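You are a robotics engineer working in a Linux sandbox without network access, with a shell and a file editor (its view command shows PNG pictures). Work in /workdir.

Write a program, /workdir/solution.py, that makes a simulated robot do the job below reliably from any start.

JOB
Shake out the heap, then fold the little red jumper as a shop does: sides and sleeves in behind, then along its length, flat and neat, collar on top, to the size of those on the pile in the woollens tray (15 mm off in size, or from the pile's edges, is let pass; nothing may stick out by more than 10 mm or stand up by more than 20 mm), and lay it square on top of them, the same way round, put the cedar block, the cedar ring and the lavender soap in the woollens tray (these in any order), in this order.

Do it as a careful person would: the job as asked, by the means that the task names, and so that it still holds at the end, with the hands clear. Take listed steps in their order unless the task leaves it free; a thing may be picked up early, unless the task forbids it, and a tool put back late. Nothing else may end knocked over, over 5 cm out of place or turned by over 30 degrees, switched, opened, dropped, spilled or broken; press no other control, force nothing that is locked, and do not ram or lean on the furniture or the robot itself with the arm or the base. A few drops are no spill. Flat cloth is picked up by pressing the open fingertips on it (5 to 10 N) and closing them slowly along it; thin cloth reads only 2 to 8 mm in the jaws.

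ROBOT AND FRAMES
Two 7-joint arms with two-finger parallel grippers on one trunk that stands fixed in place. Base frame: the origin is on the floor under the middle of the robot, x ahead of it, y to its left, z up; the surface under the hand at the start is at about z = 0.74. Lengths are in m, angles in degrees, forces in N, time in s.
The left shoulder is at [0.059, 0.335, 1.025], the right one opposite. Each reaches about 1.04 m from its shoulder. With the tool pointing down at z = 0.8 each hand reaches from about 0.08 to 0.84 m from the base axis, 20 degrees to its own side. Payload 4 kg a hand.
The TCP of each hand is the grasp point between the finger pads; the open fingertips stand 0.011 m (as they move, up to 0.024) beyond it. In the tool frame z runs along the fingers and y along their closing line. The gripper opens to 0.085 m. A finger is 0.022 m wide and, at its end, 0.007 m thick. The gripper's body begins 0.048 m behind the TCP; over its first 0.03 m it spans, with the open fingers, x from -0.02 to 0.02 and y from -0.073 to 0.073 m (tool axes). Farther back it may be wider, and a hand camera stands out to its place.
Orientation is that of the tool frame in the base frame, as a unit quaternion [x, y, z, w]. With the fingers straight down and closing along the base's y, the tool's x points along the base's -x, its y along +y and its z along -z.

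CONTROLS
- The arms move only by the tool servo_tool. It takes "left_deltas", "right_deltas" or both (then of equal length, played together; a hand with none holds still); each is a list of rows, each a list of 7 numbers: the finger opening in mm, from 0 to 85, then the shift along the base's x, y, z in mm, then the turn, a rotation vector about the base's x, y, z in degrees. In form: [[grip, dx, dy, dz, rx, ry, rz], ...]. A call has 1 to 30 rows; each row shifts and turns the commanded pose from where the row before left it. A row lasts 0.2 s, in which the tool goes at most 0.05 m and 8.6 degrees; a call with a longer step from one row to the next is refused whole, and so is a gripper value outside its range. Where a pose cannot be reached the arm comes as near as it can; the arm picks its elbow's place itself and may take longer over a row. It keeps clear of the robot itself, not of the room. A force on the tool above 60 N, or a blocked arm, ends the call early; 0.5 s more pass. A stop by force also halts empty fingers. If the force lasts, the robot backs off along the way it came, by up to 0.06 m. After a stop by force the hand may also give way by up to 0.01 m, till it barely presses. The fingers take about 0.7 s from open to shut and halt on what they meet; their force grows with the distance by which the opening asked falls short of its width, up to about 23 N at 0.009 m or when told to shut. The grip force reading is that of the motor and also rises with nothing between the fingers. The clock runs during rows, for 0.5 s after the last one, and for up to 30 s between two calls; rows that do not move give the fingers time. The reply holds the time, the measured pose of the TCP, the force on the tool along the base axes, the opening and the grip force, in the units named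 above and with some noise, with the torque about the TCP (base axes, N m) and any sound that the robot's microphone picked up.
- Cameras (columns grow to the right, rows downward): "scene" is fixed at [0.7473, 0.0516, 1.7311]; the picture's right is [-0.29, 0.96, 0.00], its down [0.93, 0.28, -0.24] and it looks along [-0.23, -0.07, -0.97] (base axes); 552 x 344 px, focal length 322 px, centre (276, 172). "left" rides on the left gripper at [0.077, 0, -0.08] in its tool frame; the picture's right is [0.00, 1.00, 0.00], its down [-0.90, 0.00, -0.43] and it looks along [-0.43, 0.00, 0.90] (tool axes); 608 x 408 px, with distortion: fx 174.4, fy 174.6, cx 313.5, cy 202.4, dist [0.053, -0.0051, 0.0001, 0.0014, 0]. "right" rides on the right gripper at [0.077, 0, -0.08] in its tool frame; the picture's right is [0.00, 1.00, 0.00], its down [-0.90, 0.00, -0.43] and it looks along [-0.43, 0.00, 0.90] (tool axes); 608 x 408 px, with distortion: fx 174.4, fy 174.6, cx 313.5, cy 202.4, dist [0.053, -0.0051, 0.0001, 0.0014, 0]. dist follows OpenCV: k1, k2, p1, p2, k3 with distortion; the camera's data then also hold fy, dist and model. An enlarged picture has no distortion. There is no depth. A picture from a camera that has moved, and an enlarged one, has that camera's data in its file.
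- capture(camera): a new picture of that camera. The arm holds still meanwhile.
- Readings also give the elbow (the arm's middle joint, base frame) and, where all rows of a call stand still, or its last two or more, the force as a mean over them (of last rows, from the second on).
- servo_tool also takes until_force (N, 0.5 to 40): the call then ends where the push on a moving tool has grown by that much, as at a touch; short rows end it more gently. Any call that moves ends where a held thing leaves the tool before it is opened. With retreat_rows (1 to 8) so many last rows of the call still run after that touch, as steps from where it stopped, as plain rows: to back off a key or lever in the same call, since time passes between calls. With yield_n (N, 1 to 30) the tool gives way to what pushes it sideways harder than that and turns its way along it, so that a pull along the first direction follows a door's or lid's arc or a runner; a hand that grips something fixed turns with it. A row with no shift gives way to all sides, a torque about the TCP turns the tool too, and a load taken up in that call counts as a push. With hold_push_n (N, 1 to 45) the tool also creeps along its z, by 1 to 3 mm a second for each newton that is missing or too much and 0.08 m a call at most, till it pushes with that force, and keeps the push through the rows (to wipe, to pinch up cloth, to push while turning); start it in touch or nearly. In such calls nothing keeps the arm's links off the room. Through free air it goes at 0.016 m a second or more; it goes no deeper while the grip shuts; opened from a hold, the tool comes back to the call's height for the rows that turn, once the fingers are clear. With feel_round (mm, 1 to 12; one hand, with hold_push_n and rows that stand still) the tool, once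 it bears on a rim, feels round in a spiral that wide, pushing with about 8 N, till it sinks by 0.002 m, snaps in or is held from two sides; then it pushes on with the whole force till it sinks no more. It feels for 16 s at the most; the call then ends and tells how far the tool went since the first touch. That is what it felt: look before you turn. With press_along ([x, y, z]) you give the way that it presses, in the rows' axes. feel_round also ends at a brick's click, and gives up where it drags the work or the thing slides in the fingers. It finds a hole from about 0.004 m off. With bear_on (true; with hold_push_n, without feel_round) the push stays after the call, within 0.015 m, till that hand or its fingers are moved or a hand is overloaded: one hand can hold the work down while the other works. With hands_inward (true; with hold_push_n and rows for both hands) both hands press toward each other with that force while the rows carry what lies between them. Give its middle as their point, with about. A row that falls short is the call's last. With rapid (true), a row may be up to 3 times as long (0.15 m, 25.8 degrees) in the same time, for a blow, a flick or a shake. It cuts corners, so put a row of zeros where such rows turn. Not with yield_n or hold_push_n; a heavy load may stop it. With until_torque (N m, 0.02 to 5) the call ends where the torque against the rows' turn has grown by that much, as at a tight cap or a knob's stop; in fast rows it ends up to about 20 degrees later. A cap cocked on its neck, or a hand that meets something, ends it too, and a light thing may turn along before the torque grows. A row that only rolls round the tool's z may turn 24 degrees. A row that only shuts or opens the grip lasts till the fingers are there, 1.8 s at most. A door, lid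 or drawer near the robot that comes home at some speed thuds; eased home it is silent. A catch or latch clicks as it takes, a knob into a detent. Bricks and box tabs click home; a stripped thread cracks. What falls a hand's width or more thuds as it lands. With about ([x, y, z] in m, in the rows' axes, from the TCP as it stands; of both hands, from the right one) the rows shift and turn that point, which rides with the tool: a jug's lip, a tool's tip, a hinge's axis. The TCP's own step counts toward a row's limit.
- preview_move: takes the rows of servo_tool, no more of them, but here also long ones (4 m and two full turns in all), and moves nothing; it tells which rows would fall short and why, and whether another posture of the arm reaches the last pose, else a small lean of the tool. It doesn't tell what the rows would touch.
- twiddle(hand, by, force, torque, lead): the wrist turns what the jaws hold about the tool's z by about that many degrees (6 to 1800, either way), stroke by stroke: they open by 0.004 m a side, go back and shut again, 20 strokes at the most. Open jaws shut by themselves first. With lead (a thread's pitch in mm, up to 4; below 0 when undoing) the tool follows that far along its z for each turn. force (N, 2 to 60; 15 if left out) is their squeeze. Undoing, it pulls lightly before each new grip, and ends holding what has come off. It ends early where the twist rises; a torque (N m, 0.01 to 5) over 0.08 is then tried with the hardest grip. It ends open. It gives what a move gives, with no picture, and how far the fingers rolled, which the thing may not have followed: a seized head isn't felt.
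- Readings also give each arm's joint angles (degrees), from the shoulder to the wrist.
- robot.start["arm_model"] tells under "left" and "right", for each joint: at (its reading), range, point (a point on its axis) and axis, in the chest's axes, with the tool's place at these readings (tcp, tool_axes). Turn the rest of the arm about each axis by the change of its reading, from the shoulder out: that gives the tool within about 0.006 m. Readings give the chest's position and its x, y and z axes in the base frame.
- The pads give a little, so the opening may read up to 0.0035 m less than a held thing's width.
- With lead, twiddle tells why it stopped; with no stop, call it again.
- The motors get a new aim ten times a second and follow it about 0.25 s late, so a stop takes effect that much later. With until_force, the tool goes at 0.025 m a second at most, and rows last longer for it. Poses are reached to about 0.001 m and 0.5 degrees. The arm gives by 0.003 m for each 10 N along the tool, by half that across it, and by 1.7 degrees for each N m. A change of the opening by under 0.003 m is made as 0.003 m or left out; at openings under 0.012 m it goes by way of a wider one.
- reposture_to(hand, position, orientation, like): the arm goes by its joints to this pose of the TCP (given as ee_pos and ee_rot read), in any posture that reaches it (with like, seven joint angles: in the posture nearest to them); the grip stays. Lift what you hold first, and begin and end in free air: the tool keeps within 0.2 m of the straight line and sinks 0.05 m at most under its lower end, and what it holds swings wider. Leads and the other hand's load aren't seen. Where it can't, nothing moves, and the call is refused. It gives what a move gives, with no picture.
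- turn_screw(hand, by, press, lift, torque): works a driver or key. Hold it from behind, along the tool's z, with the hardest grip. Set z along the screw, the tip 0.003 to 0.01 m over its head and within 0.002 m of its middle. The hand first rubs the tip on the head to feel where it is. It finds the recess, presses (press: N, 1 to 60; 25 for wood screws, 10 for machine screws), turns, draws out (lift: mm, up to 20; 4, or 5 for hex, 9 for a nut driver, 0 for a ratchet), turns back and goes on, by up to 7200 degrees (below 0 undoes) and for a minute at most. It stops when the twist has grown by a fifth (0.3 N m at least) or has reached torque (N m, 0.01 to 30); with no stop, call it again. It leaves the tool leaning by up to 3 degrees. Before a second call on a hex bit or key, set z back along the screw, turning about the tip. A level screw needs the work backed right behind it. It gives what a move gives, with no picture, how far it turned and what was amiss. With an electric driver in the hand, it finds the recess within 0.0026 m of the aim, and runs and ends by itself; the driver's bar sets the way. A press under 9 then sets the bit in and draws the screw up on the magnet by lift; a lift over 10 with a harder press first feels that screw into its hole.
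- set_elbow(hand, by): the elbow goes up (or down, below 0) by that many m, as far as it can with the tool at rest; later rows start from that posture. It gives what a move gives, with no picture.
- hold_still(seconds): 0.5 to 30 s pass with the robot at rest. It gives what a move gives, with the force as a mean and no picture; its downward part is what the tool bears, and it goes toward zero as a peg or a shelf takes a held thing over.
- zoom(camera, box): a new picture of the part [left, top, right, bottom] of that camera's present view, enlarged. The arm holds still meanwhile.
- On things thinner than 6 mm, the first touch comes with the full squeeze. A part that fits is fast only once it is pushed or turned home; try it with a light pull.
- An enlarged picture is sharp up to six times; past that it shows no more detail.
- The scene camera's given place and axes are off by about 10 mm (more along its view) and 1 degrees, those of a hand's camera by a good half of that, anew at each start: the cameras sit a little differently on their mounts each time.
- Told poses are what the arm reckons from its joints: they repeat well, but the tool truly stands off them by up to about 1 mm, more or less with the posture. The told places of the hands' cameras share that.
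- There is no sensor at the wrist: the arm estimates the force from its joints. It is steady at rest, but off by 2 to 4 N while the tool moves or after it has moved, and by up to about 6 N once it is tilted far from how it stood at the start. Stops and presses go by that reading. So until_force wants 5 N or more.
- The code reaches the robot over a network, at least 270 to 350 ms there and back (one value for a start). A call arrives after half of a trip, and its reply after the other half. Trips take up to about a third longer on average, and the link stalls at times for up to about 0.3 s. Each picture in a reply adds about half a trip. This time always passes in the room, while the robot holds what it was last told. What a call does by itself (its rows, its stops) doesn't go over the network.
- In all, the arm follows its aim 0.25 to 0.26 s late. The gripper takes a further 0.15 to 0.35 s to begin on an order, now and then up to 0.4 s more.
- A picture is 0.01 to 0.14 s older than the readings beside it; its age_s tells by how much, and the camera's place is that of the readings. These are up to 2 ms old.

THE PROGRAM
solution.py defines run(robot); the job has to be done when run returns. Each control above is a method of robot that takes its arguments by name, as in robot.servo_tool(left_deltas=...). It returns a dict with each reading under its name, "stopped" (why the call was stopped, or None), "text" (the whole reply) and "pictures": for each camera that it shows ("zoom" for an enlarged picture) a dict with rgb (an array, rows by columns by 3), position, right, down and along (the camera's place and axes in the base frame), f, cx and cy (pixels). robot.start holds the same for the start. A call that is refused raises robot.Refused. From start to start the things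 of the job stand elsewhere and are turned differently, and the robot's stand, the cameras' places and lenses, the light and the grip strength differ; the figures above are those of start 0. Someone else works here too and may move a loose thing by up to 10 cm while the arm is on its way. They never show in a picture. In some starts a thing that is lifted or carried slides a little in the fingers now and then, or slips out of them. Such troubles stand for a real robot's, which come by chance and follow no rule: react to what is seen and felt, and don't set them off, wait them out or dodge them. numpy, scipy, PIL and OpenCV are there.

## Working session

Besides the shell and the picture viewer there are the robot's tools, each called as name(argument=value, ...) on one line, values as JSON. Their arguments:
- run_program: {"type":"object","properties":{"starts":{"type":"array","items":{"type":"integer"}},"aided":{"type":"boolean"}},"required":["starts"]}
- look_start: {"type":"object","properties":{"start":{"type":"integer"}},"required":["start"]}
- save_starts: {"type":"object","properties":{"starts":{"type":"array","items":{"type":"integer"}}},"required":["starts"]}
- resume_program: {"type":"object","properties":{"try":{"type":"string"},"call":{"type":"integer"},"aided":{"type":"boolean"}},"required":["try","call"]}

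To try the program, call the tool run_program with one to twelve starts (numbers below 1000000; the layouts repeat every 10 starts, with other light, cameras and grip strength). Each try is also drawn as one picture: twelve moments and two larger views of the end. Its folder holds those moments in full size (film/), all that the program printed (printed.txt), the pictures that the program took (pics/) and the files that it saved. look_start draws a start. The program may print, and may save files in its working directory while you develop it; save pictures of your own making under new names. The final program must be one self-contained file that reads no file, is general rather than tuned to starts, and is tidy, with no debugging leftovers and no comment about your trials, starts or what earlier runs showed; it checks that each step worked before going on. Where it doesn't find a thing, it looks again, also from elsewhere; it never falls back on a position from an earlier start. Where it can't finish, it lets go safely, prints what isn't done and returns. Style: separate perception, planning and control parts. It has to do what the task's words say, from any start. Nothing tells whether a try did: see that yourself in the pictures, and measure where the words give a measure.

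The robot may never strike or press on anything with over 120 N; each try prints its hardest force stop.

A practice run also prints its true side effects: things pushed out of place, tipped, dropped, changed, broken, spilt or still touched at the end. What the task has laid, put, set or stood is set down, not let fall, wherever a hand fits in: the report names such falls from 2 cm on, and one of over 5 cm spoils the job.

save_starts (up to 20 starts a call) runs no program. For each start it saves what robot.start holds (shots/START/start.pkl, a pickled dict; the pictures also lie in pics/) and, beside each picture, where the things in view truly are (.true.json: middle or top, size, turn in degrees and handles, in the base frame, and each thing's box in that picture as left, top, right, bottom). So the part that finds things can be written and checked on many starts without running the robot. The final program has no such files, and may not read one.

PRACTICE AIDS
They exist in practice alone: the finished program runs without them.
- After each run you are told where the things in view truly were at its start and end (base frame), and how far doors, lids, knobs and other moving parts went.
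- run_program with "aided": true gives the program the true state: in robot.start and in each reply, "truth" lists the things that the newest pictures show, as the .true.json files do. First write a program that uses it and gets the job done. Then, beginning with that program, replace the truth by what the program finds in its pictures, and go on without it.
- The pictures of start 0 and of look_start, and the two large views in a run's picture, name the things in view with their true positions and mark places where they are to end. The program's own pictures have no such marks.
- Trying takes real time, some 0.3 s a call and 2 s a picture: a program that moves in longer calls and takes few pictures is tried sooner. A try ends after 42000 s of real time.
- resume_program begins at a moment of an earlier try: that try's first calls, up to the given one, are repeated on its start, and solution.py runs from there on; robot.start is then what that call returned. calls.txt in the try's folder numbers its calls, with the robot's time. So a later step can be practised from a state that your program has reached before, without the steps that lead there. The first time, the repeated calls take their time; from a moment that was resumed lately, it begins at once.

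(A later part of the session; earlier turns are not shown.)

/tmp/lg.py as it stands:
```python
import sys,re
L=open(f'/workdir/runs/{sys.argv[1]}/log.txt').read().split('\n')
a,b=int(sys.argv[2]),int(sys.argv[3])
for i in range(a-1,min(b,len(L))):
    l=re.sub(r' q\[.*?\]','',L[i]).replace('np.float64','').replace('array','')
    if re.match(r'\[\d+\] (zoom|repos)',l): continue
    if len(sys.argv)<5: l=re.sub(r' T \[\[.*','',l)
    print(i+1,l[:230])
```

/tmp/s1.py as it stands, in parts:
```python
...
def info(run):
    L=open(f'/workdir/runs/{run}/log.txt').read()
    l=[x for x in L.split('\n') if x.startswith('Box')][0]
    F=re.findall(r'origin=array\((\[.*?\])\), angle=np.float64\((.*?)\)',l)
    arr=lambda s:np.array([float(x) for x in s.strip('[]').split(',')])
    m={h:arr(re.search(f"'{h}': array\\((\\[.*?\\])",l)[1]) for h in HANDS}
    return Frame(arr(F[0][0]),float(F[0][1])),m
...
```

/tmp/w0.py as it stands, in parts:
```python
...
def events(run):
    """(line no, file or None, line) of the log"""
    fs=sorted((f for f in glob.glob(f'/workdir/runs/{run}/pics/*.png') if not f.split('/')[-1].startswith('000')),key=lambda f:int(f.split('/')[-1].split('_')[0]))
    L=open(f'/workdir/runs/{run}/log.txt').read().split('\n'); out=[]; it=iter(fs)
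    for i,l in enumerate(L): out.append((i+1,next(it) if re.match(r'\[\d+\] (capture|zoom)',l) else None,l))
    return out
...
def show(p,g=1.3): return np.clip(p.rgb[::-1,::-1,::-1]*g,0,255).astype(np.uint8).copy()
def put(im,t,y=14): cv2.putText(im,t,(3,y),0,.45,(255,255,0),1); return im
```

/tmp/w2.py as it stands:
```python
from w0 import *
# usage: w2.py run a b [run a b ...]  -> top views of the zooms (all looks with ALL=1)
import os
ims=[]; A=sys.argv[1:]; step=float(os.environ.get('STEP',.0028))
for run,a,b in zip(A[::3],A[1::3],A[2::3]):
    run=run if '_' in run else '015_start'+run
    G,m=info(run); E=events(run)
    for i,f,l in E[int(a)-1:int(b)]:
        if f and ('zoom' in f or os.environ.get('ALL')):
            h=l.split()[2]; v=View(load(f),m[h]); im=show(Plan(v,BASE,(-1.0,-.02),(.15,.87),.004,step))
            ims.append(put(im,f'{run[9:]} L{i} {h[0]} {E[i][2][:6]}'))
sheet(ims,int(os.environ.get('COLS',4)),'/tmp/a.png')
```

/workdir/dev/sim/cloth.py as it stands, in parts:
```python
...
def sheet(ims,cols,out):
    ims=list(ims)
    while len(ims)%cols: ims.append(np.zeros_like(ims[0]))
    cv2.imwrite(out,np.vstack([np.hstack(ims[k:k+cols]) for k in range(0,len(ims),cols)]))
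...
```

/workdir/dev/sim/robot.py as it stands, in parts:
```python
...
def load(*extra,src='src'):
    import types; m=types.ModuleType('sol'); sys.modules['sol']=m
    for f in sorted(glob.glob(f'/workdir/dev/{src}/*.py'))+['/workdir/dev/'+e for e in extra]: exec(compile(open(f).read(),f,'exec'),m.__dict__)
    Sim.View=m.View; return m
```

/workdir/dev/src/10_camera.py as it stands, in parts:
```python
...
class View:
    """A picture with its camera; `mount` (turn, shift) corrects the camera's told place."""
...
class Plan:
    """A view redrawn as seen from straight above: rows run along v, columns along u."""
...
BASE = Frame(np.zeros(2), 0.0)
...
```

View /tmp/a.png

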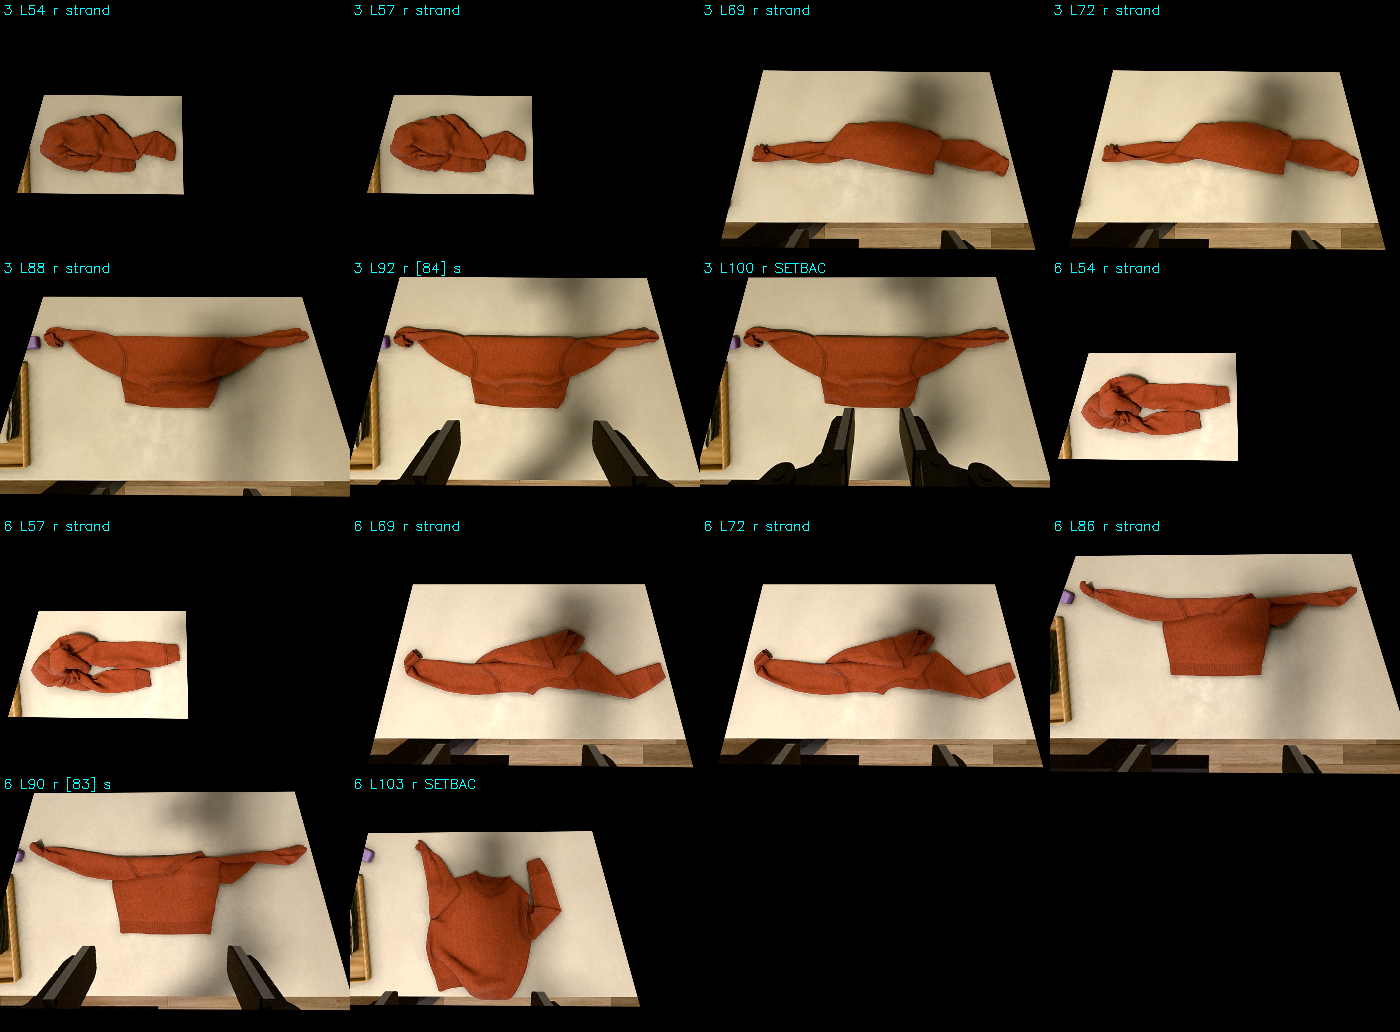

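```bash
cd /workdir/runs; python3 /tmp/lg.py 015_start6 88 104; python3 /tmp/lg.py 015_start4 95 196;  cd /tmp; OMP_NUM_THREADS=1 python3 w2.py 4 42 212 4 213 420
```

```text
89 [81] capture right
91 [83] servo n7r 9s t=196.9 L[0.429,-0.369,0.862] w31.9 F[-0.9,-1.0,-0.6] R[0.425,-0.599,0.862] w32.5 F[-1.5,0.5,-1.2]
92 [84] capture left
93 [85] capture right
94 [86] servo n11 105s t=202.2 L[0.431,-0.371,0.768] w2.9 F[-0.9,-1.4,4.2] R[0.427,-0.598,0.767] w1.5 F[0.3,-2.7,8.6]
95 [87] servo n11r 110s t=205.3 L[0.458,-0.265,1.196] w2.5 F[-1.1,-1.3,-2.9] R[0.426,-0.509,1.197] w1.5 F[-1.3,0.3,-0.3]
96 [88] servo n10r 81s t=208.9 L[0.756,-0.258,1.194] w2.5 F[0.2,-2.2,-2.0] R[0.727,-0.506,1.2] w1.5 F[-0.6,1.3,0.4]
97 [89] servo n10r 109s t=212.6 L[0.412,-0.217,0.848] w2.5 F[-1.8,-1.1,-0.6] R[0.38,-0.459,0.849] w1.5 F[-0.3,2.1,-0.8]
98 [90] servo n10r 146s t=217.3 L[0.334,-0.208,0.908] w85.1 F[-1.1,-0.1,0.3] R[0.302,-0.448,0.909] w85.1 F[-1.7,1.8,-0.7]
99 [91] servo n5r 25s t=220.0 L[0.4,0.298,1.05] w85.1 F[-2.3,-1.2,0.6]
102 [94] capture right
104 SETBACK Traceback (most recent call last):
95 [86] servo n8r 114s t=202.0 R[0.452,-0.927,1.517] w4.3 F[0.2,-2.4,1.5]
96 [87] servo n8r 119s t=205.3 R[0.455,-0.614,1.206] w4.3 F[-0.1,-2.2,0.0]
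97 [88] servo n8r 147s t=208.4 R[0.457,-0.196,0.792] w4.3 F[0.7,-0.8,1.5]
98 [89] servo n8 89s t=212.9 R[0.457,-0.195,0.921] w84.8 F[-1.2,-0.4,0.5]
100 [91] capture right
102 strand End(xy=([ 0.469, -0.168]), angle=62.05971781933701) End(xy=([ 0.518, -0.886]), angle=-71.83842806205669) True
103 [93] capture right
105 strand End(xy=([ 0.469, -0.168]), angle=62.23395846817301) End(xy=([ 0.518, -0.886]), angle=-71.8234522154082) True
106 [95] servo n6r 11s t=227.3 L[0.47,-0.165,0.857] w70.4 F[0.2,0.5,1.2] R[0.518,-0.886,0.853] w70.0 F[0.3,-0.2,1.2]
107 [96] capture left
108 [97] capture right
109 [98] servo n12 63s t=232.7 L[0.472,-0.164,0.766] w17.2 F[-0.5,0.3,1.3] R[0.516,-0.887,0.765] w14.8 F[1.2,-0.2,0.8]
110      text: stopped in row 9 (left hand): the held thing left the tool; the commanded pose is now the measured one
111 [99] servo n2 331s t=239.5 L[0.472,-0.164,0.766] w4.8 F[-0.7,1.2,2.6] R[0.516,-0.887,0.765] w4.1 F[1.4,-0.1,-0.1]
112 [100] servo n10r 172s t=243.1 L[0.392,-0.16,1.173] w4.3 F[1.9,-0.2,-0.7] R[0.39,-0.887,1.176] w4.1 F[-0.5,-0.8,-1.7]
113 [101] servo n10r 164s t=246.6 L[0.282,-0.16,1.148] w4.3 F[1.8,1.2,0.5] R[0.282,-0.889,1.15] w4.1 F[0.5,-1.5,0.2]
114 [102] servo n10 122s t=249.4 L[0.592,-0.158,0.858] w4.3 F[1.2,0.7,1.8] R[0.59,-0.891,0.857] w4.1 F[-0.1,-1.1,1.2]
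115 [103] servo n10 104s t=253.7 L[0.647,-0.156,0.925] w84.8 F[0.9,0.6,0.7] R[0.644,-0.89,0.924] w85.3 F[0.9,-1.0,0.9]
116 [104] servo n5r 8s t=256.6 L[0.401,0.298,1.048] w84.8 F[0.7,0.7,1.0]
119 [107] capture right
121 strand End(xy=([ 0.664, -0.157]), angle=67.75038824071676) End(xy=([ 0.674, -0.884]), angle=-62.32043594321581) True
122 [109] capture right
124 strand End(xy=([ 0.664, -0.157]), angle=67.7977917829438) End(xy=([ 0.674, -0.884]), angle=-62.34124067760464) True
125 [111] servo n6r 9s t=272.8 R[0.671,-0.879,0.856] w70.0 F[-0.9,0.3,1.8]
126 [112] capture right
127 DIFFERS [ 0.674 -0.884]
129 [114] capture right
131 strand End(xy=([ 0.664, -0.157]), angle=67.6869408343206) End(xy=([ 0.674, -0.884]), angle=-62.2616949781112) True
132 [116] servo n6r 8s t=281.2 R[0.672,-0.878,0.855] w70.0 F[0.7,-1.0,0.1]
133 [117] capture right
134 [118] servo n12 81s t=286.6 R[0.672,-0.877,0.766] w4.1 F[-0.9,-1.4,4.2]
135 [119] servo n9r 151s t=290.1 R[0.455,-0.927,1.515] w4.1 F[-0.1,-2.1,2.0]
136 [120] servo n8r 107s t=292.8 R[0.454,-0.928,1.515] w4.1 F[0.3,-2.0,1.6]
137 [121] servo n8r 87s t=295.4 R[0.456,-0.612,1.203] w4.1 F[-0.1,-2.1,1.1]
138 [122] servo n8r 141s t=298.6 R[0.459,-0.195,0.792] w4.1 F[1.1,-1.9,1.1]
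139 [123] servo n8 76s t=302.6 R[0.458,-0.194,0.92] w85.3 F[0.2,-2.6,1.3]
141 [125] capture right
143 strand End(xy=([ 0.458, -0.159]), angle=75.74174161365372) End(xy=([ 0.467, -0.876]), angle=-114.14734841057647) True
144 [127] capture right
146 strand End(xy=([ 0.458, -0.159]), angle=75.92064205362658) End(xy=([ 0.467, -0.877]), angle=-114.08732694483919) True
147 [129] servo n5r 9s t=316.1 L[0.46,-0.155,0.855] w70.0 F[0.1,0.1,1.7] R[0.467,-0.876,0.852] w70.4 F[-1.4,-2.1,0.1]
148 [130] capture left
149 [131] capture right
150 [132] servo n12 56s t=321.0 L[0.462,-0.156,0.763] w51.7 F[-0.3,0.3,2.2] R[0.468,-0.878,0.761] w50.8 F[0.6,-0.5,1.1]
151      text: stopped in row 7 (left hand): the held thing left the tool; the commanded pose is now the measured one
152 [133] servo n2 126s t=323.8 L[0.461,-0.157,0.766] w4.3 F[-0.6,0.0,7.4] R[0.466,-0.878,0.764] w4.8 F[-1.9,0.4,7.3]
153 [134] servo n10r 188s t=327.4 L[0.392,-0.16,1.174] w4.1 F[0.6,0.4,-0.5] R[0.39,-0.888,1.174] w4.8 F[0.4,-1.8,-1.5]
154 [135] servo n10r 185s t=331.5 L[0.282,-0.16,1.149] w4.1 F[0.7,1.5,0.4] R[0.281,-0.889,1.15] w4.8 F[1.9,-1.9,0.7]
155 [136] servo n10 164s t=335.2 L[0.591,-0.157,0.858] w4.1 F[0.6,1.5,0.3] R[0.589,-0.891,0.857] w4.8 F[0.0,-1.5,-0.4]
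156 [137] servo n10 90s t=340.4 L[0.646,-0.156,0.925] w85.3 F[1.1,0.2,1.2] R[0.643,-0.891,0.923] w85.3 F[-0.3,-2.1,0.4]
157 [138] servo n5r 5s t=342.7 L[0.399,0.299,1.049] w85.3 F[0.4,1.2,-0.1]
160 [141] capture right
162 strand End(xy=([ 0.662, -0.166]), angle=63.69343283699028) End(xy=([ 0.661, -0.886]), angle=-78.38802150750475) True
164 [144] capture right
166 [146] servo n8r 9s t=361.2 L[0.383,-0.412,0.863] w32.1 F[2.2,-0.1,0.7] R[0.387,-0.644,0.861] w32.3 F[-0.1,-0.5,0.4]
167 [147] capture left
168 DIFFERS [ 0.383 -0.421]
169 [148] servo n7r 8s t=365.3 L[0.401,0.3,1.05] w32.1 F[0.4,1.0,0.9]
172 [151] capture right
174 [153] servo n8r 8s t=378.4 L[0.384,-0.411,0.863] w32.1 F[0.5,-0.4,1.6] R[0.386,-0.643,0.861] w32.3 F[0.0,-0.5,1.8]
175 [154] capture left
176 DIFFERS [ 0.384 -0.42 ]
177 [155] servo n7r 8s t=382.5 L[0.4,0.298,1.05] w32.1 F[-0.7,2.0,0.2]
180 [158] capture right
182 [160] servo n8r 9s t=395.8 L[0.383,-0.411,0.862] w32.1 F[-0.2,0.2,-0.1] R[0.387,-0.643,0.861] w32.3 F[-0.1,-1.6,0.6]
183 [161] capture left
184 DIFFERS [ 0.383 -0.421]
185 [162] servo n11 233s t=405.0 L[0.385,-0.413,0.768] w2.4 F[1.2,-0.1,6.6] R[0.389,-0.643,0.767] w3.2 F[1.6,-1.6,10.6]
186 [163] servo n11r 94s t=408.1 L[0.459,-0.264,1.195] w2.0 F[1.7,-0.8,-1.8] R[0.427,-0.509,1.196] w2.0 F[0.6,-2.0,1.1]
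187 [164] servo n10r 65s t=411.1 L[0.756,-0.257,1.195] w2.0 F[4.6,-0.9,-0.3] R[0.727,-0.506,1.2] w2.0 F[1.5,-0.4,0.0]
188 [165] servo n10r 89s t=414.7 L[0.412,-0.215,0.848] w2.0 F[0.3,-1.2,0.7] R[0.38,-0.458,0.848] w2.0 F[-0.1,-1.2,0.4]
189 [166] servo n10r 113s t=419.2 L[0.334,-0.207,0.908] w84.8 F[1.1,-0.1,1.0] R[0.302,-0.448,0.908] w85.3 F[0.4,-0.8,-0.7]
190 [167] servo n5r 16s t=421.9 L[0.399,0.299,1.05] w84.8 F[0.2,1.5,0.3]
193 [170] capture right
195 SETBACK Traceback (most recent call last):
196   File "solution.py", line 1672, in fold_jumper
```

View /tmp/a.png

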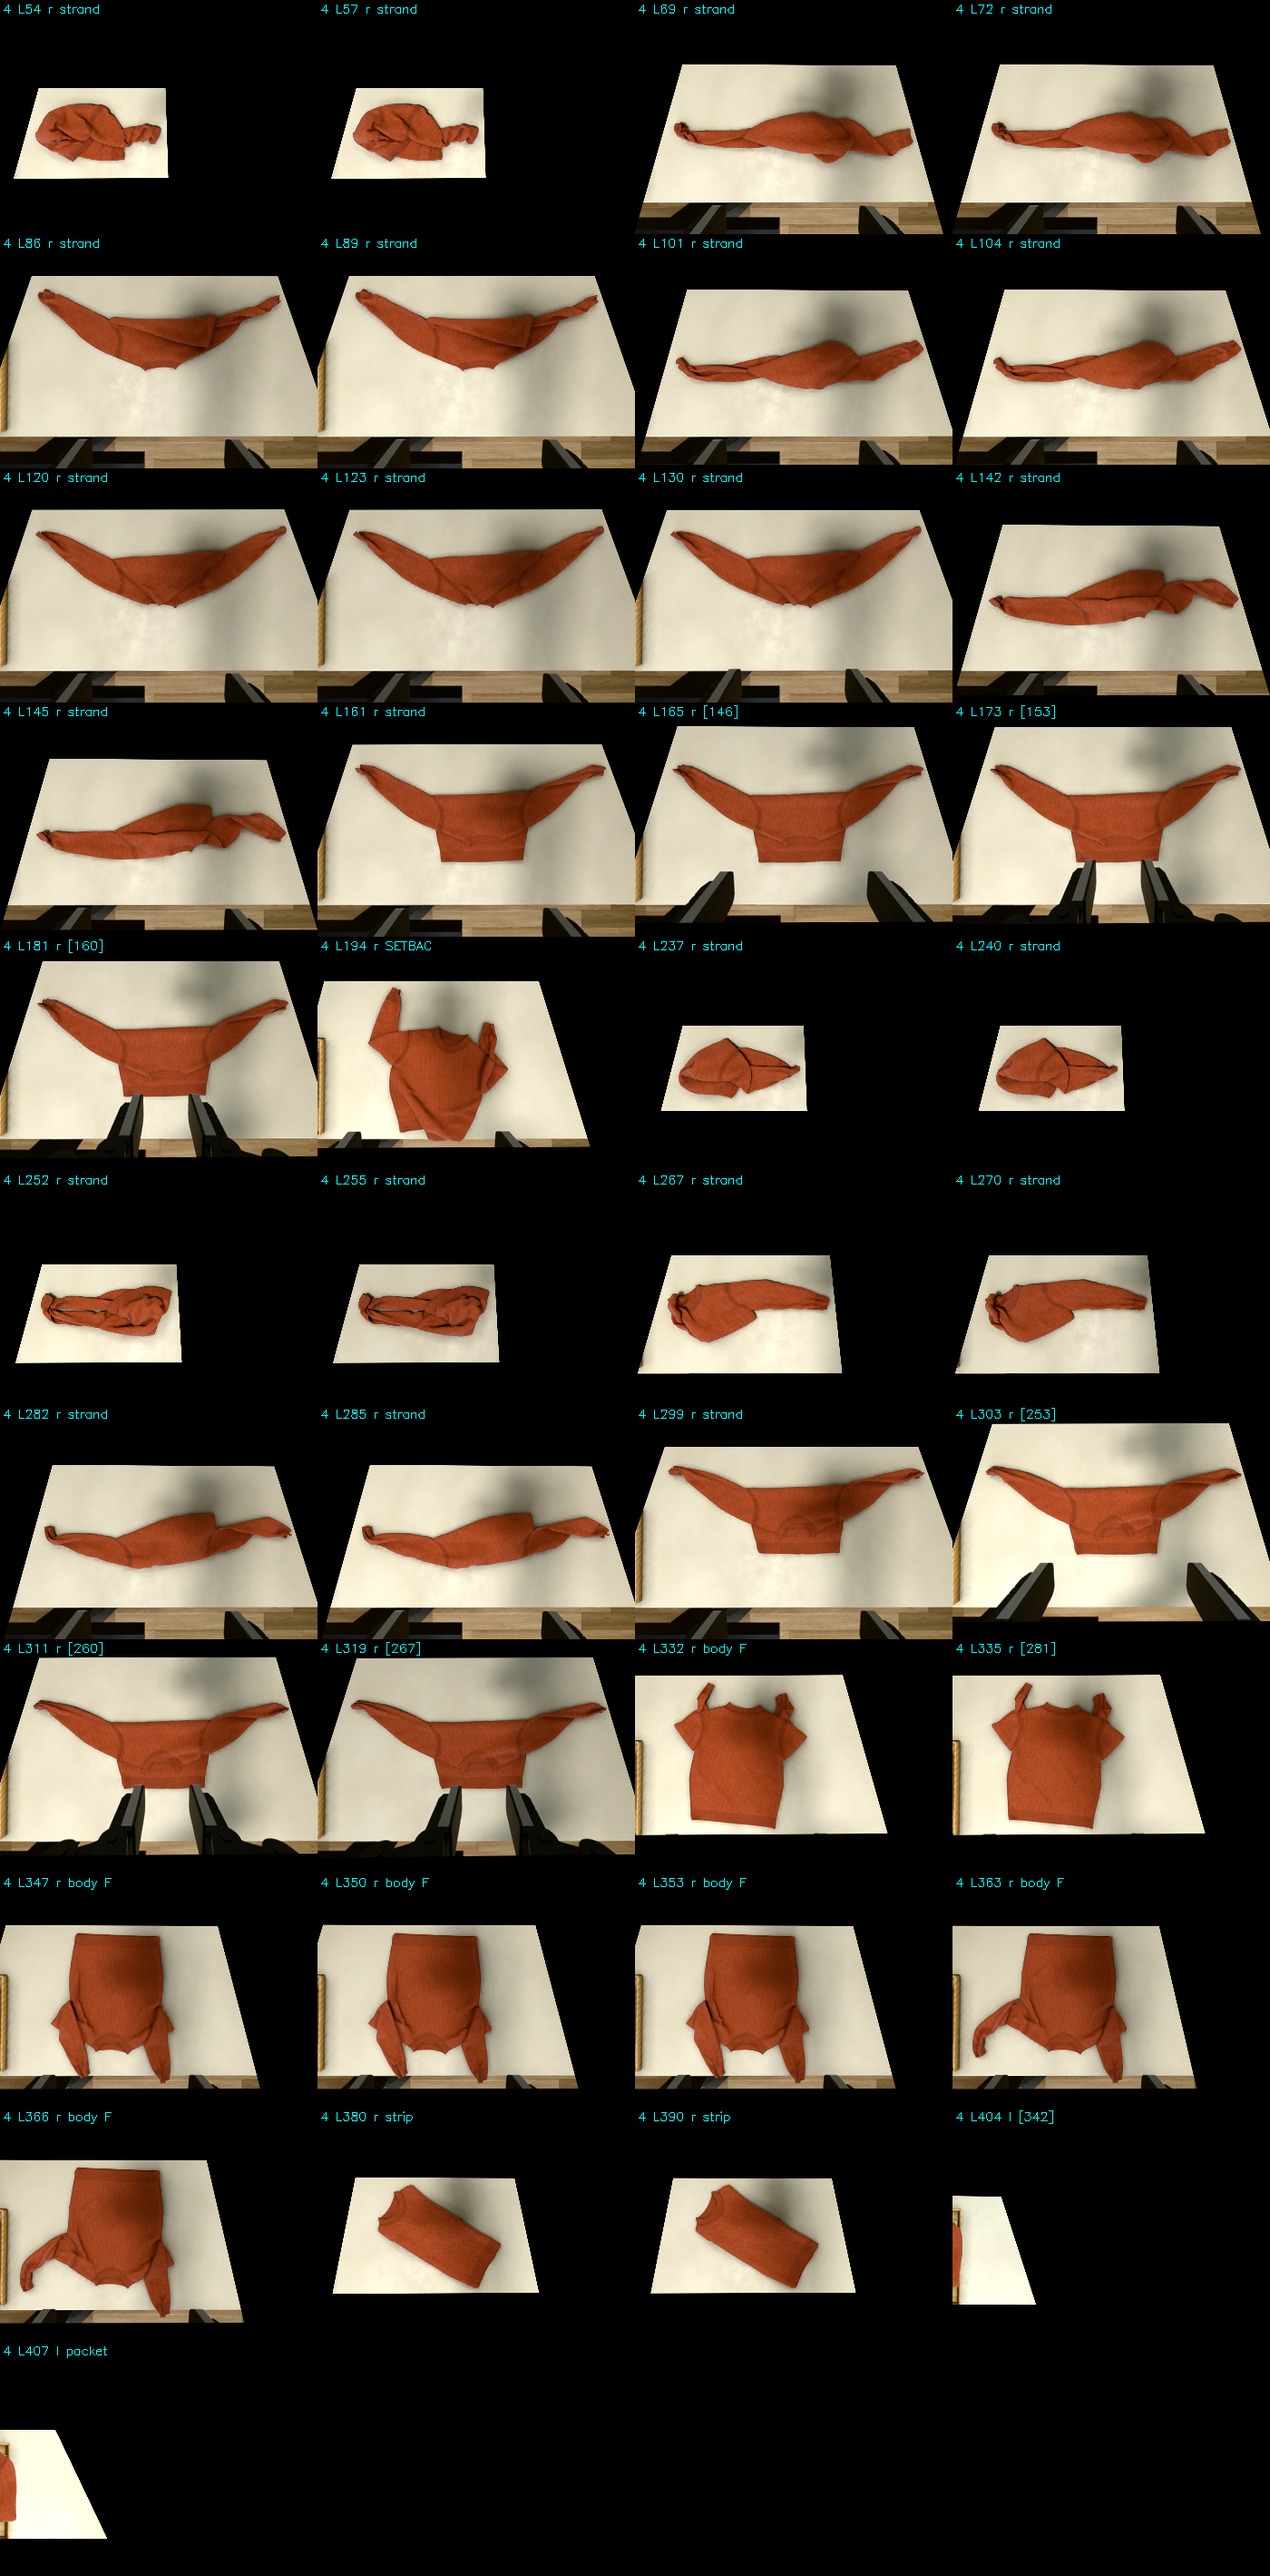

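```bash
cd /workdir/dev; grep -n -A22 "^def hem_path" src_e7/*.py | cut -d- -f3- ; grep -n -A8 "^def let_go" src_e7/*.py| cut -d- -f3-; grep -n -A16 "^def cuff_path" src_e7/*.py| cut -d- -f3-; grep -n "HEM_NEAR" src_e7/*.py; ls ../runs/015_start6/film ../runs/015_start4/film ../runs/015_start9/film; python3 /tmp/lg.py 015_start9 335 372 | cut -c1-170; cd /tmp; STEP=.0035 COLS=5 OMP_NUM_THREADS=1 python3 w2.py 9 300 372 11 161 247
```

```text
src_e7/35_paths.py:53:def hem_path(hold, frame, goal):
    """Both hands lift the hem, shake the body and draw it out flat in the frame `goal`."""
    first, line = (90 + wrap(f.angle, 180) for f in (frame, goal))
    high, start = np.array([0.45, -0.39]), goal.world([0, 0.455])
    laid = hold.at(goal.world([0, 0.013]), 0.012, line)
    return [Step(hold.at(frame.world([0, 0.07]), 0.13, first), 0.06),
            *shake(lambda h: hold.at(high, h, line, pitch=15), 0.53, 1),
            Step(hold.at(start, 0.47, line), 0.05), pause(HANDS, 1), Step(hold.at(start, 0.40, line), 0.04),
            Step(laid, 0.055), *let_go(laid)]


def sleeve_plan(body, xy):
    """The hand, the pinch and the path that slide the left sleeve out from the shoulder."""
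    hand = "right" if body.left > 0 else "left"
    pinch = Pinch(xy, pinch_tool(hand, xy, wrap(body.collar.angle, 180)), 70, body.collar.angle + 180)
    slide = [Step(single(hand, body.collar.world([body.left * u, v]), height, pinch.rot), 0.035)
             for u, v, height in ((0.2, 0.385, 0.02), (0.26, 0.345, 0.03))]
    return hand, pinch, slide + let_go(slide[-1].aims, 50)


# --- folding the sides in

@dataclass
src_e7/30_tool.py:117:def let_go(aims, opening=28):
    """Opens the hands where they stand and lifts them off."""
    return [pause(aims, 1, opening), pause(aims, 3), Step(raised(aims, 0.045), 0.025), Step(raised(aims, 0.13, 85), EASY)]


REST = Aim(np.array([0.40, 0.30, 1.05]), tool(-30, 10))


def lookout(xy):
src_e7/35_paths.py:33:def cuff_path(hold, start, way=((0.29, 0.41), (0.29, 0.36), (0.49, 0.22), (0.655, 0.03))):
    """Both hands spread the sleeves, shake the body down and lay it with the hem trailing toward the robot."""
    def spread(x, height):
        return hold.at([x, -0.16 - hold.span / 2], height, lean=12 - 25 * height, pitch=20)

    laid = spread(*way[-1])
    return [Step(raised(start, 0.08), 0.06), *shake(lambda h: spread(0.40, h), 0.41, 2),
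            Step(spread(*way[0]), 0.05), pause(HANDS, 2), *[Step(spread(*place), 0.05) for place in way[1:]],
            *let_go(laid, 50)]


def hem_pinches(frame, width, depth=0.003, opening=32):
    """Both hands across the hem, near its corners; a shallow pinch leaves the hem flat when it is let go."""
    line, pinches = 90 + wrap(frame.angle, 180), {}
    for hand in HANDS:
        xy = frame.world([0, depth]) + SIDE[hand] * (width / 2 - 0.014) * heading(line)
        pinches[hand] = Pinch(xy, pinch_tool(hand, xy, line + FACING[hand], 10), opening, frame.angle)
src_e7/35_paths.py:7:HEM_NEAR, HEM_FAR = Frame(np.array([0.305, -0.325]), -8), Frame(np.array([0.68, -0.39]), 180)
src_e7/60_job.py:143:        goal, other = HEM_NEAR, HEM_FAR
../runs/015_start4/film:
00_0s.png
01_39s.png
02_75s.png
03_100s.png
04_160s.png
05_240s.png
06_335s.png
07_467s.png
08_645s.png
09_760s.png
10_892s.png
11_1040s.png

../runs/015_start6/film:
00_0s.png
01_28s.png
02_62s.png
03_87s.png
04_135s.png
05_181s.png
06_255s.png
07_322s.png
08_446s.png
09_557s.png
10_724s.png
11_793s.png

../runs/015_start9/film:
00_0s.png
01_30s.png
02_55s.png
03_99s.png
04_130s.png
05_175s.png
06_223s.png
07_281s.png
08_350s.png
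09_487s.png
10_602s.png
11_723s.png
335 [294] servo n5r 7s t=640.9 L[0.4,0.299,1.051] w85.3 F[-0.1,-0.8,-0.3]
338 [297] capture right
340 body Frame(origin=([ 0.3  , -0.321]), angle=(-8.11110911513775)) [-0.004  0.358] -8.2 False True False
341 [299] capture right
343 [301] servo n6r 10s t=654.3 L[0.322,-0.203,0.862] w31.9 F[-1.7,0.0,0.6] R[0.295,-0.439,0.861] w31.9 F[0.6,0.6,0.6]
344 [302] capture left
345 [303] capture right
346 [304] servo n11 133s t=659.8 L[0.324,-0.205,0.767] w2.9 F[1.1,1.1,6.5] R[0.298,-0.44,0.767] w2.9 F[2.8,-1.2,16.1]
347 [305] servo n13r 129s t=663.3 L[0.398,-0.26,1.288] w2.3 F[1.9,-1.2,-0.9] R[0.395,-0.509,1.284] w2.9 F[3.5,1.9,0.3]
348 [306] servo n13r 144s t=667.5 L[0.462,-0.266,0.956] w2.3 F[0.5,-0.1,-0.2] R[0.463,-0.511,0.954] w2.9 F[0.7,1.4,-0.4]
349 [307] servo n13r 130s t=672.8 L[0.659,-0.264,0.909] w85.3 F[0.6,0.1,0.2] R[0.666,-0.512,0.906] w85.3 F[2.2,-1.3,1.7]
350 [308] servo n6r 8s t=675.5 L[0.399,0.3,1.049] w85.3 F[0.9,-0.7,0.0]
353 [311] capture right
355 body Frame(origin=([ 0.694, -0.393]), angle=(-180.7522819215469)) [0.002 0.353] -179.0 True True False
356 [313] capture right
358 body Frame(origin=([ 0.694, -0.392]), angle=(-180.73626761571848)) [0.001 0.353] -179.6 True True False
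359 [315] capture right
361 body Frame(origin=([ 0.694, -0.392]), angle=(-180.73626761571848)) [0.002 0.353] -179.0 True True False
362 [317] servo n7r 12s t=691.1 L[0.301,-0.27,0.854] w70.5 F[0.6,0.7,-1.0]
363 [318] capture left
364 [319] servo n12 87s t=695.8 L[0.303,-0.269,0.764] w5.5 F[0.0,0.3,6.2]
365 [320] servo n7 130s t=699.4 L[0.348,-0.13,0.794] w49.6 F[0.3,-0.2,1.3]
366 [321] servo n7 6s t=701.6 L[0.348,-0.13,0.924] w85.3 F[0.3,-0.4,-0.1]
367 [322] servo n4r 8s t=704.4 L[0.4,0.3,1.051] w85.3 F[0.3,-1.1,0.2]
369 [324] capture right
371 SETBACK Traceback (most recent call last):
372   File "solution.py", line 1672, in fold_jumper
```

View /tmp/a.png

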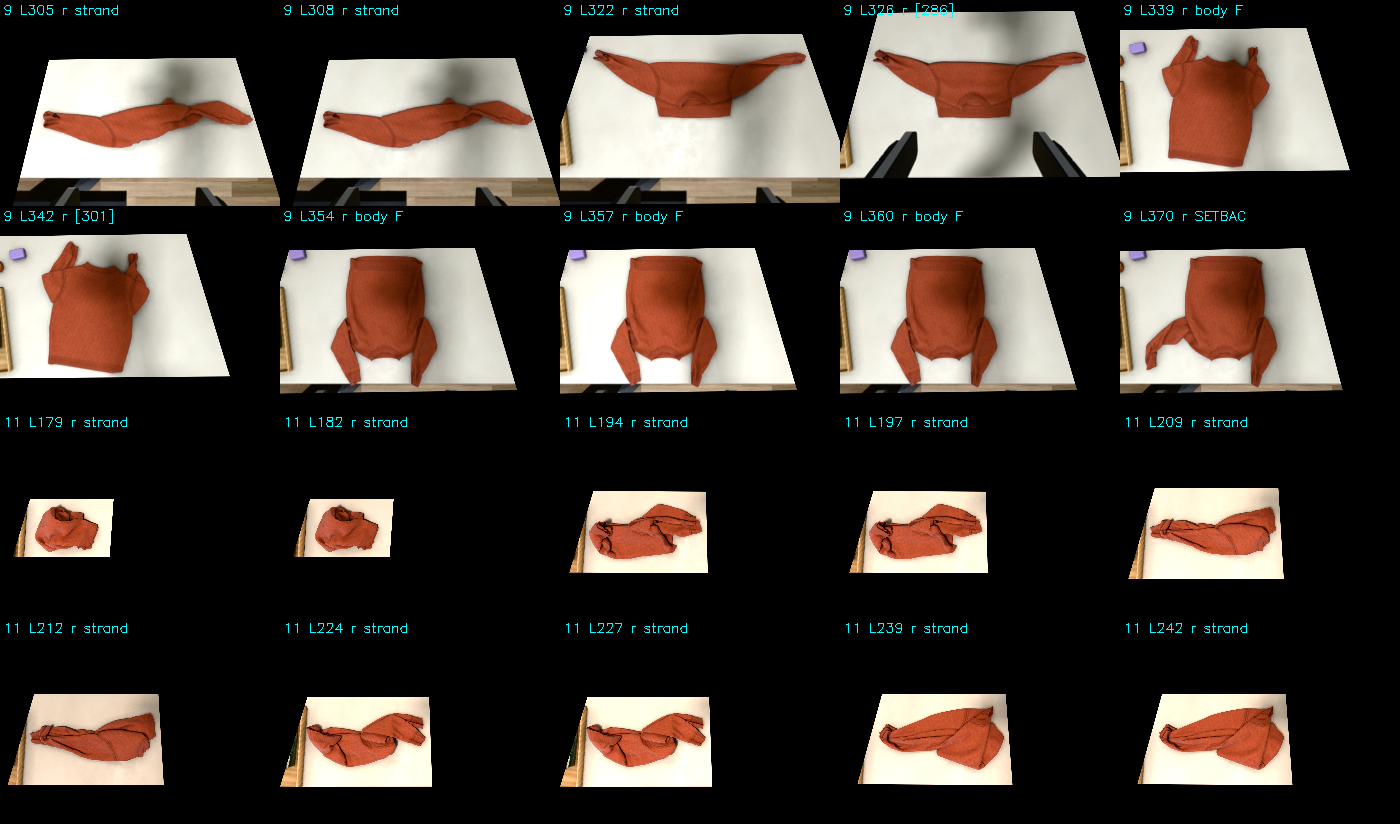

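```bash
cd /tmp; cat > /tmp/w3.py <<'E'
from w0 import *
import os
ims=[]; A=sys.argv[1:]; step=float(os.environ.get('STEP',.0013)); box=eval(os.environ.get('BOX','(-.66,-.08),(.15,.8)'))
for a in A:
    run,ln=a.split(':'); run=run if '_' in run else '015_start'+run
    G,m=info(run); i,f,l=events(run)[int(ln)-1]
    h=l.split()[2]; v=View(load(f),m[h]); ims.append(put(show(Plan(v,BASE,*box,.004,step)),a))
sheet(ims,int(os.environ.get('COLS',3)),'/tmp/a.png')
E
grep -n "zoom" /workdir/runs/015_start7/log.txt | tail -14 | cut -d: -f1 | tr '\n' ' '; python3 /tmp/lg.py 015_start7 265 372 | cut -c1-170;  OMP_NUM_THREADS=1 python3 w3.py 4:194 6:103 7:274 7:307 7:339 7:370
```

```text
277 286 295 308 311 319 327 339 342 350 358 370 387 390 265 [232] servo n11 99s t=556.1 L[0.404,-0.412,0.768] w2.1 F[0.2,0.1,4.5] R[0.417,-0.642,0.767] w3.6 F[2.1,-1.3,9.0]
266 [233] servo n11r 108s t=559.8 L[0.458,-0.266,1.196] w1.5 F[-0.1,0.2,-0.9] R[0.427,-0.51,1.195] w3.3 F[1.8,1.9,0.4]
267 [234] servo n10r 86s t=562.6 L[0.757,-0.257,1.197] w1.5 F[2.7,3.6,0.7] R[0.726,-0.505,1.202] w3.3 F[0.1,3.4,0.1]
268 [235] servo n10r 120s t=566.3 L[0.411,-0.217,0.847] w1.5 F[-1.3,0.8,-0.7] R[0.38,-0.458,0.848] w2.7 F[1.5,2.0,-2.6]
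269 [236] servo n10r 118s t=570.3 L[0.335,-0.207,0.908] w85.2 F[-0.2,0.1,0.7] R[0.302,-0.448,0.907] w85.2 F[1.7,1.4,0.2]
270 [237] servo n5r 6s t=573.0 L[0.4,0.298,1.051] w85.2 F[0.1,0.8,-0.7]
273 [240] capture right
275 body Frame(origin=([ 0.283, -0.3  ]), angle=(-8.899227367206853)) [-0.012  0.356] -10.9 False False True
276 [242] capture right
278 [244] servo n6r 8s t=586.7 L[0.313,-0.187,0.861] w32.1 F[0.2,-1.9,-0.8] R[0.269,-0.417,0.862] w32.1 F[2.2,1.0,-1.5]
279 [245] capture left
280 [246] capture right
281 DIFFERS [ 0.271 -0.406]
282 [247] servo n5r 6s t=590.4 L[0.401,0.299,1.05] w32.1 F[-1.0,-0.3,-2.0]
285 [250] capture right
287 [252] servo n6r 7s t=602.3 L[0.313,-0.187,0.862] w32.1 F[-0.5,1.5,-1.2] R[0.285,-0.422,0.862] w32.1 F[1.0,1.7,-1.3]
288 [253] capture left
289 [254] capture right
290 DIFFERS [ 0.285 -0.413]
291 [255] servo n5r 5s t=605.2 L[0.4,0.301,1.05] w32.1 F[-0.2,-0.4,-0.5]
294 [258] capture right
296 [260] servo n6r 7s t=616.2 L[0.314,-0.188,0.861] w32.1 F[1.7,0.3,-1.0] R[0.286,-0.422,0.862] w32.1 F[2.6,0.2,-1.0]
297 [261] capture left
298 [262] capture right
299 DIFFERS [ 0.288 -0.415]
300 [263] servo n11 98s t=620.9 L[0.316,-0.19,0.767] w3.6 F[0.1,1.3,5.8] R[0.29,-0.423,0.768] w4.5 F[2.9,-1.4,15.5]
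301 [264] servo n13r 124s t=624.7 L[0.396,-0.261,1.284] w3.3 F[-0.4,-0.8,-0.4] R[0.395,-0.509,1.284] w3.6 F[3.1,2.0,-0.1]
302 [265] servo n13r 127s t=628.8 L[0.463,-0.265,0.955] w3.3 F[1.9,0.1,-1.5] R[0.464,-0.511,0.954] w3.6 F[0.0,0.9,-1.2]
303 [266] servo n13r 95s t=633.9 L[0.66,-0.263,0.909] w85.2 F[0.8,0.9,-0.5] R[0.667,-0.512,0.906] w85.2 F[1.3,0.3,0.5]
304 [267] servo n6r 6s t=636.6 L[0.4,0.301,1.049] w85.2 F[1.0,-1.1,0.0]
307 [270] capture right
309 body Frame(origin=([ 0.685, -0.386]), angle=(-175.10590078474385)) [-0.009  0.329] -177.9 True False True
310 [272] capture right
312 [274] servo n7r 7s t=649.1 L[0.676,-0.257,0.861] w32.1 F[-0.2,0.2,-0.2] R[0.674,-0.511,0.862] w32.1 F[1.2,2.1,0.5]
313 [275] capture left
314 DIFFERS [ 0.679 -0.271]
315 [276] servo n6r 6s t=652.2 L[0.398,0.3,1.05] w32.1 F[0.4,2.4,-0.7]
318 [279] capture right
320 [281] servo n7r 8s t=664.5 L[0.675,-0.256,0.86] w32.1 F[0.1,0.5,-1.1] R[0.671,-0.511,0.861] w32.1 F[3.0,0.8,-1.2]
321 [282] capture left
322 DIFFERS [ 0.678 -0.27 ]
323 [283] servo n6r 8s t=668.4 L[0.4,0.299,1.05] w32.1 F[-0.4,0.8,0.3]
326 [286] capture right
328 [288] servo n7r 9s t=681.7 L[0.678,-0.256,0.862] w32.1 F[0.2,-0.4,-1.4] R[0.673,-0.513,0.862] w32.1 F[1.1,1.4,0.3]
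329 [289] capture left
330 DIFFERS [ 0.679 -0.271]
331 [290] servo n11 102s t=686.5 L[0.678,-0.257,0.767] w3.6 F[-1.2,-0.7,3.5] R[0.673,-0.514,0.768] w4.5 F[0.5,1.2,5.8]
332 [291] servo n13r 120s t=690.6 L[0.398,-0.262,1.283] w3.3 F[0.6,0.5,-0.4] R[0.395,-0.508,1.284] w3.9 F[1.1,0.8,-0.7]
333 [292] servo n13r 129s t=694.8 L[0.461,-0.266,0.955] w3.3 F[0.9,-0.8,0.6] R[0.464,-0.511,0.954] w3.9 F[1.9,1.7,-0.4]
334 [293] servo n13r 89s t=700.1 L[0.66,-0.264,0.907] w84.9 F[0.8,1.3,-0.8] R[0.667,-0.512,0.907] w85.2 F[3.0,1.2,-1.4]
335 [294] servo n6r 8s t=702.8 L[0.399,0.3,1.049] w84.9 F[-0.6,0.6,-0.3]
338 [297] capture right
340 body Frame(origin=([ 0.678, -0.386]), angle=(-175.47642118013917)) [-0.01   0.329] -177.2 True False True
341 [299] capture right
343 [301] servo n7r 8s t=715.8 L[0.671,-0.259,0.861] w32.4 F[-0.5,0.4,-1.7] R[0.674,-0.51,0.86] w32.4 F[0.5,-0.2,-2.3]
344 [302] capture left
345 DIFFERS [ 0.673 -0.273]
346 [303] servo n6r 8s t=719.2 L[0.4,0.3,1.05] w32.4 F[0.8,-0.9,-0.4]
349 [306] capture right
351 [308] servo n7r 8s t=731.6 L[0.669,-0.259,0.862] w32.4 F[0.0,0.3,-1.6] R[0.674,-0.509,0.861] w32.4 F[1.7,2.2,-1.5]
352 [309] capture left
353 DIFFERS [ 0.672 -0.272]
354 [310] servo n6r 8s t=735.5 L[0.4,0.299,1.051] w32.4 F[2.6,-1.1,-1.2]
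357 [313] capture right
359 [315] servo n7r 8s t=748.5 L[0.67,-0.257,0.861] w32.4 F[0.0,0.9,-1.6] R[0.674,-0.509,0.861] w32.4 F[0.1,0.7,0.5]
360 [316] capture left
361 DIFFERS [ 0.671 -0.272]
362 [317] servo n11 85s t=752.6 L[0.67,-0.259,0.767] w3.6 F[-2.1,0.9,4.3] R[0.674,-0.51,0.768] w4.8 F[1.2,-0.4,8.0]
363 [318] servo n13r 142s t=756.3 L[0.396,-0.262,1.284] w3.6 F[-0.4,1.6,-0.2] R[0.395,-0.509,1.283] w3.9 F[1.3,2.2,-0.8]
364 [319] servo n13r 154s t=760.0 L[0.464,-0.265,0.954] w3.6 F[1.4,0.0,-1.0] R[0.465,-0.51,0.952] w3.9 F[0.0,2.0,0.3]
365 [320] servo n13r 138s t=764.3 L[0.661,-0.263,0.908] w85.2 F[0.5,1.9,-0.2] R[0.666,-0.512,0.906] w85.2 F[2.1,2.3,-0.8]
366 [321] servo n6r 10s t=767.7 L[0.402,0.299,1.049] w85.2 F[1.8,0.2,-2.4]
369 [324] capture right
371 body Frame(origin=([ 0.676, -0.387]), angle=(-178.79114579659685)) [0.004 0.333] -177.0 True False False
372 SETBACK Traceback (most recent call last):
```

```bash
cd /tmp; OMP_NUM_THREADS=1 python3 w3.py 4:194 6:103 7:274 7:308 7:339 7:370
```

```text
(no output)
```

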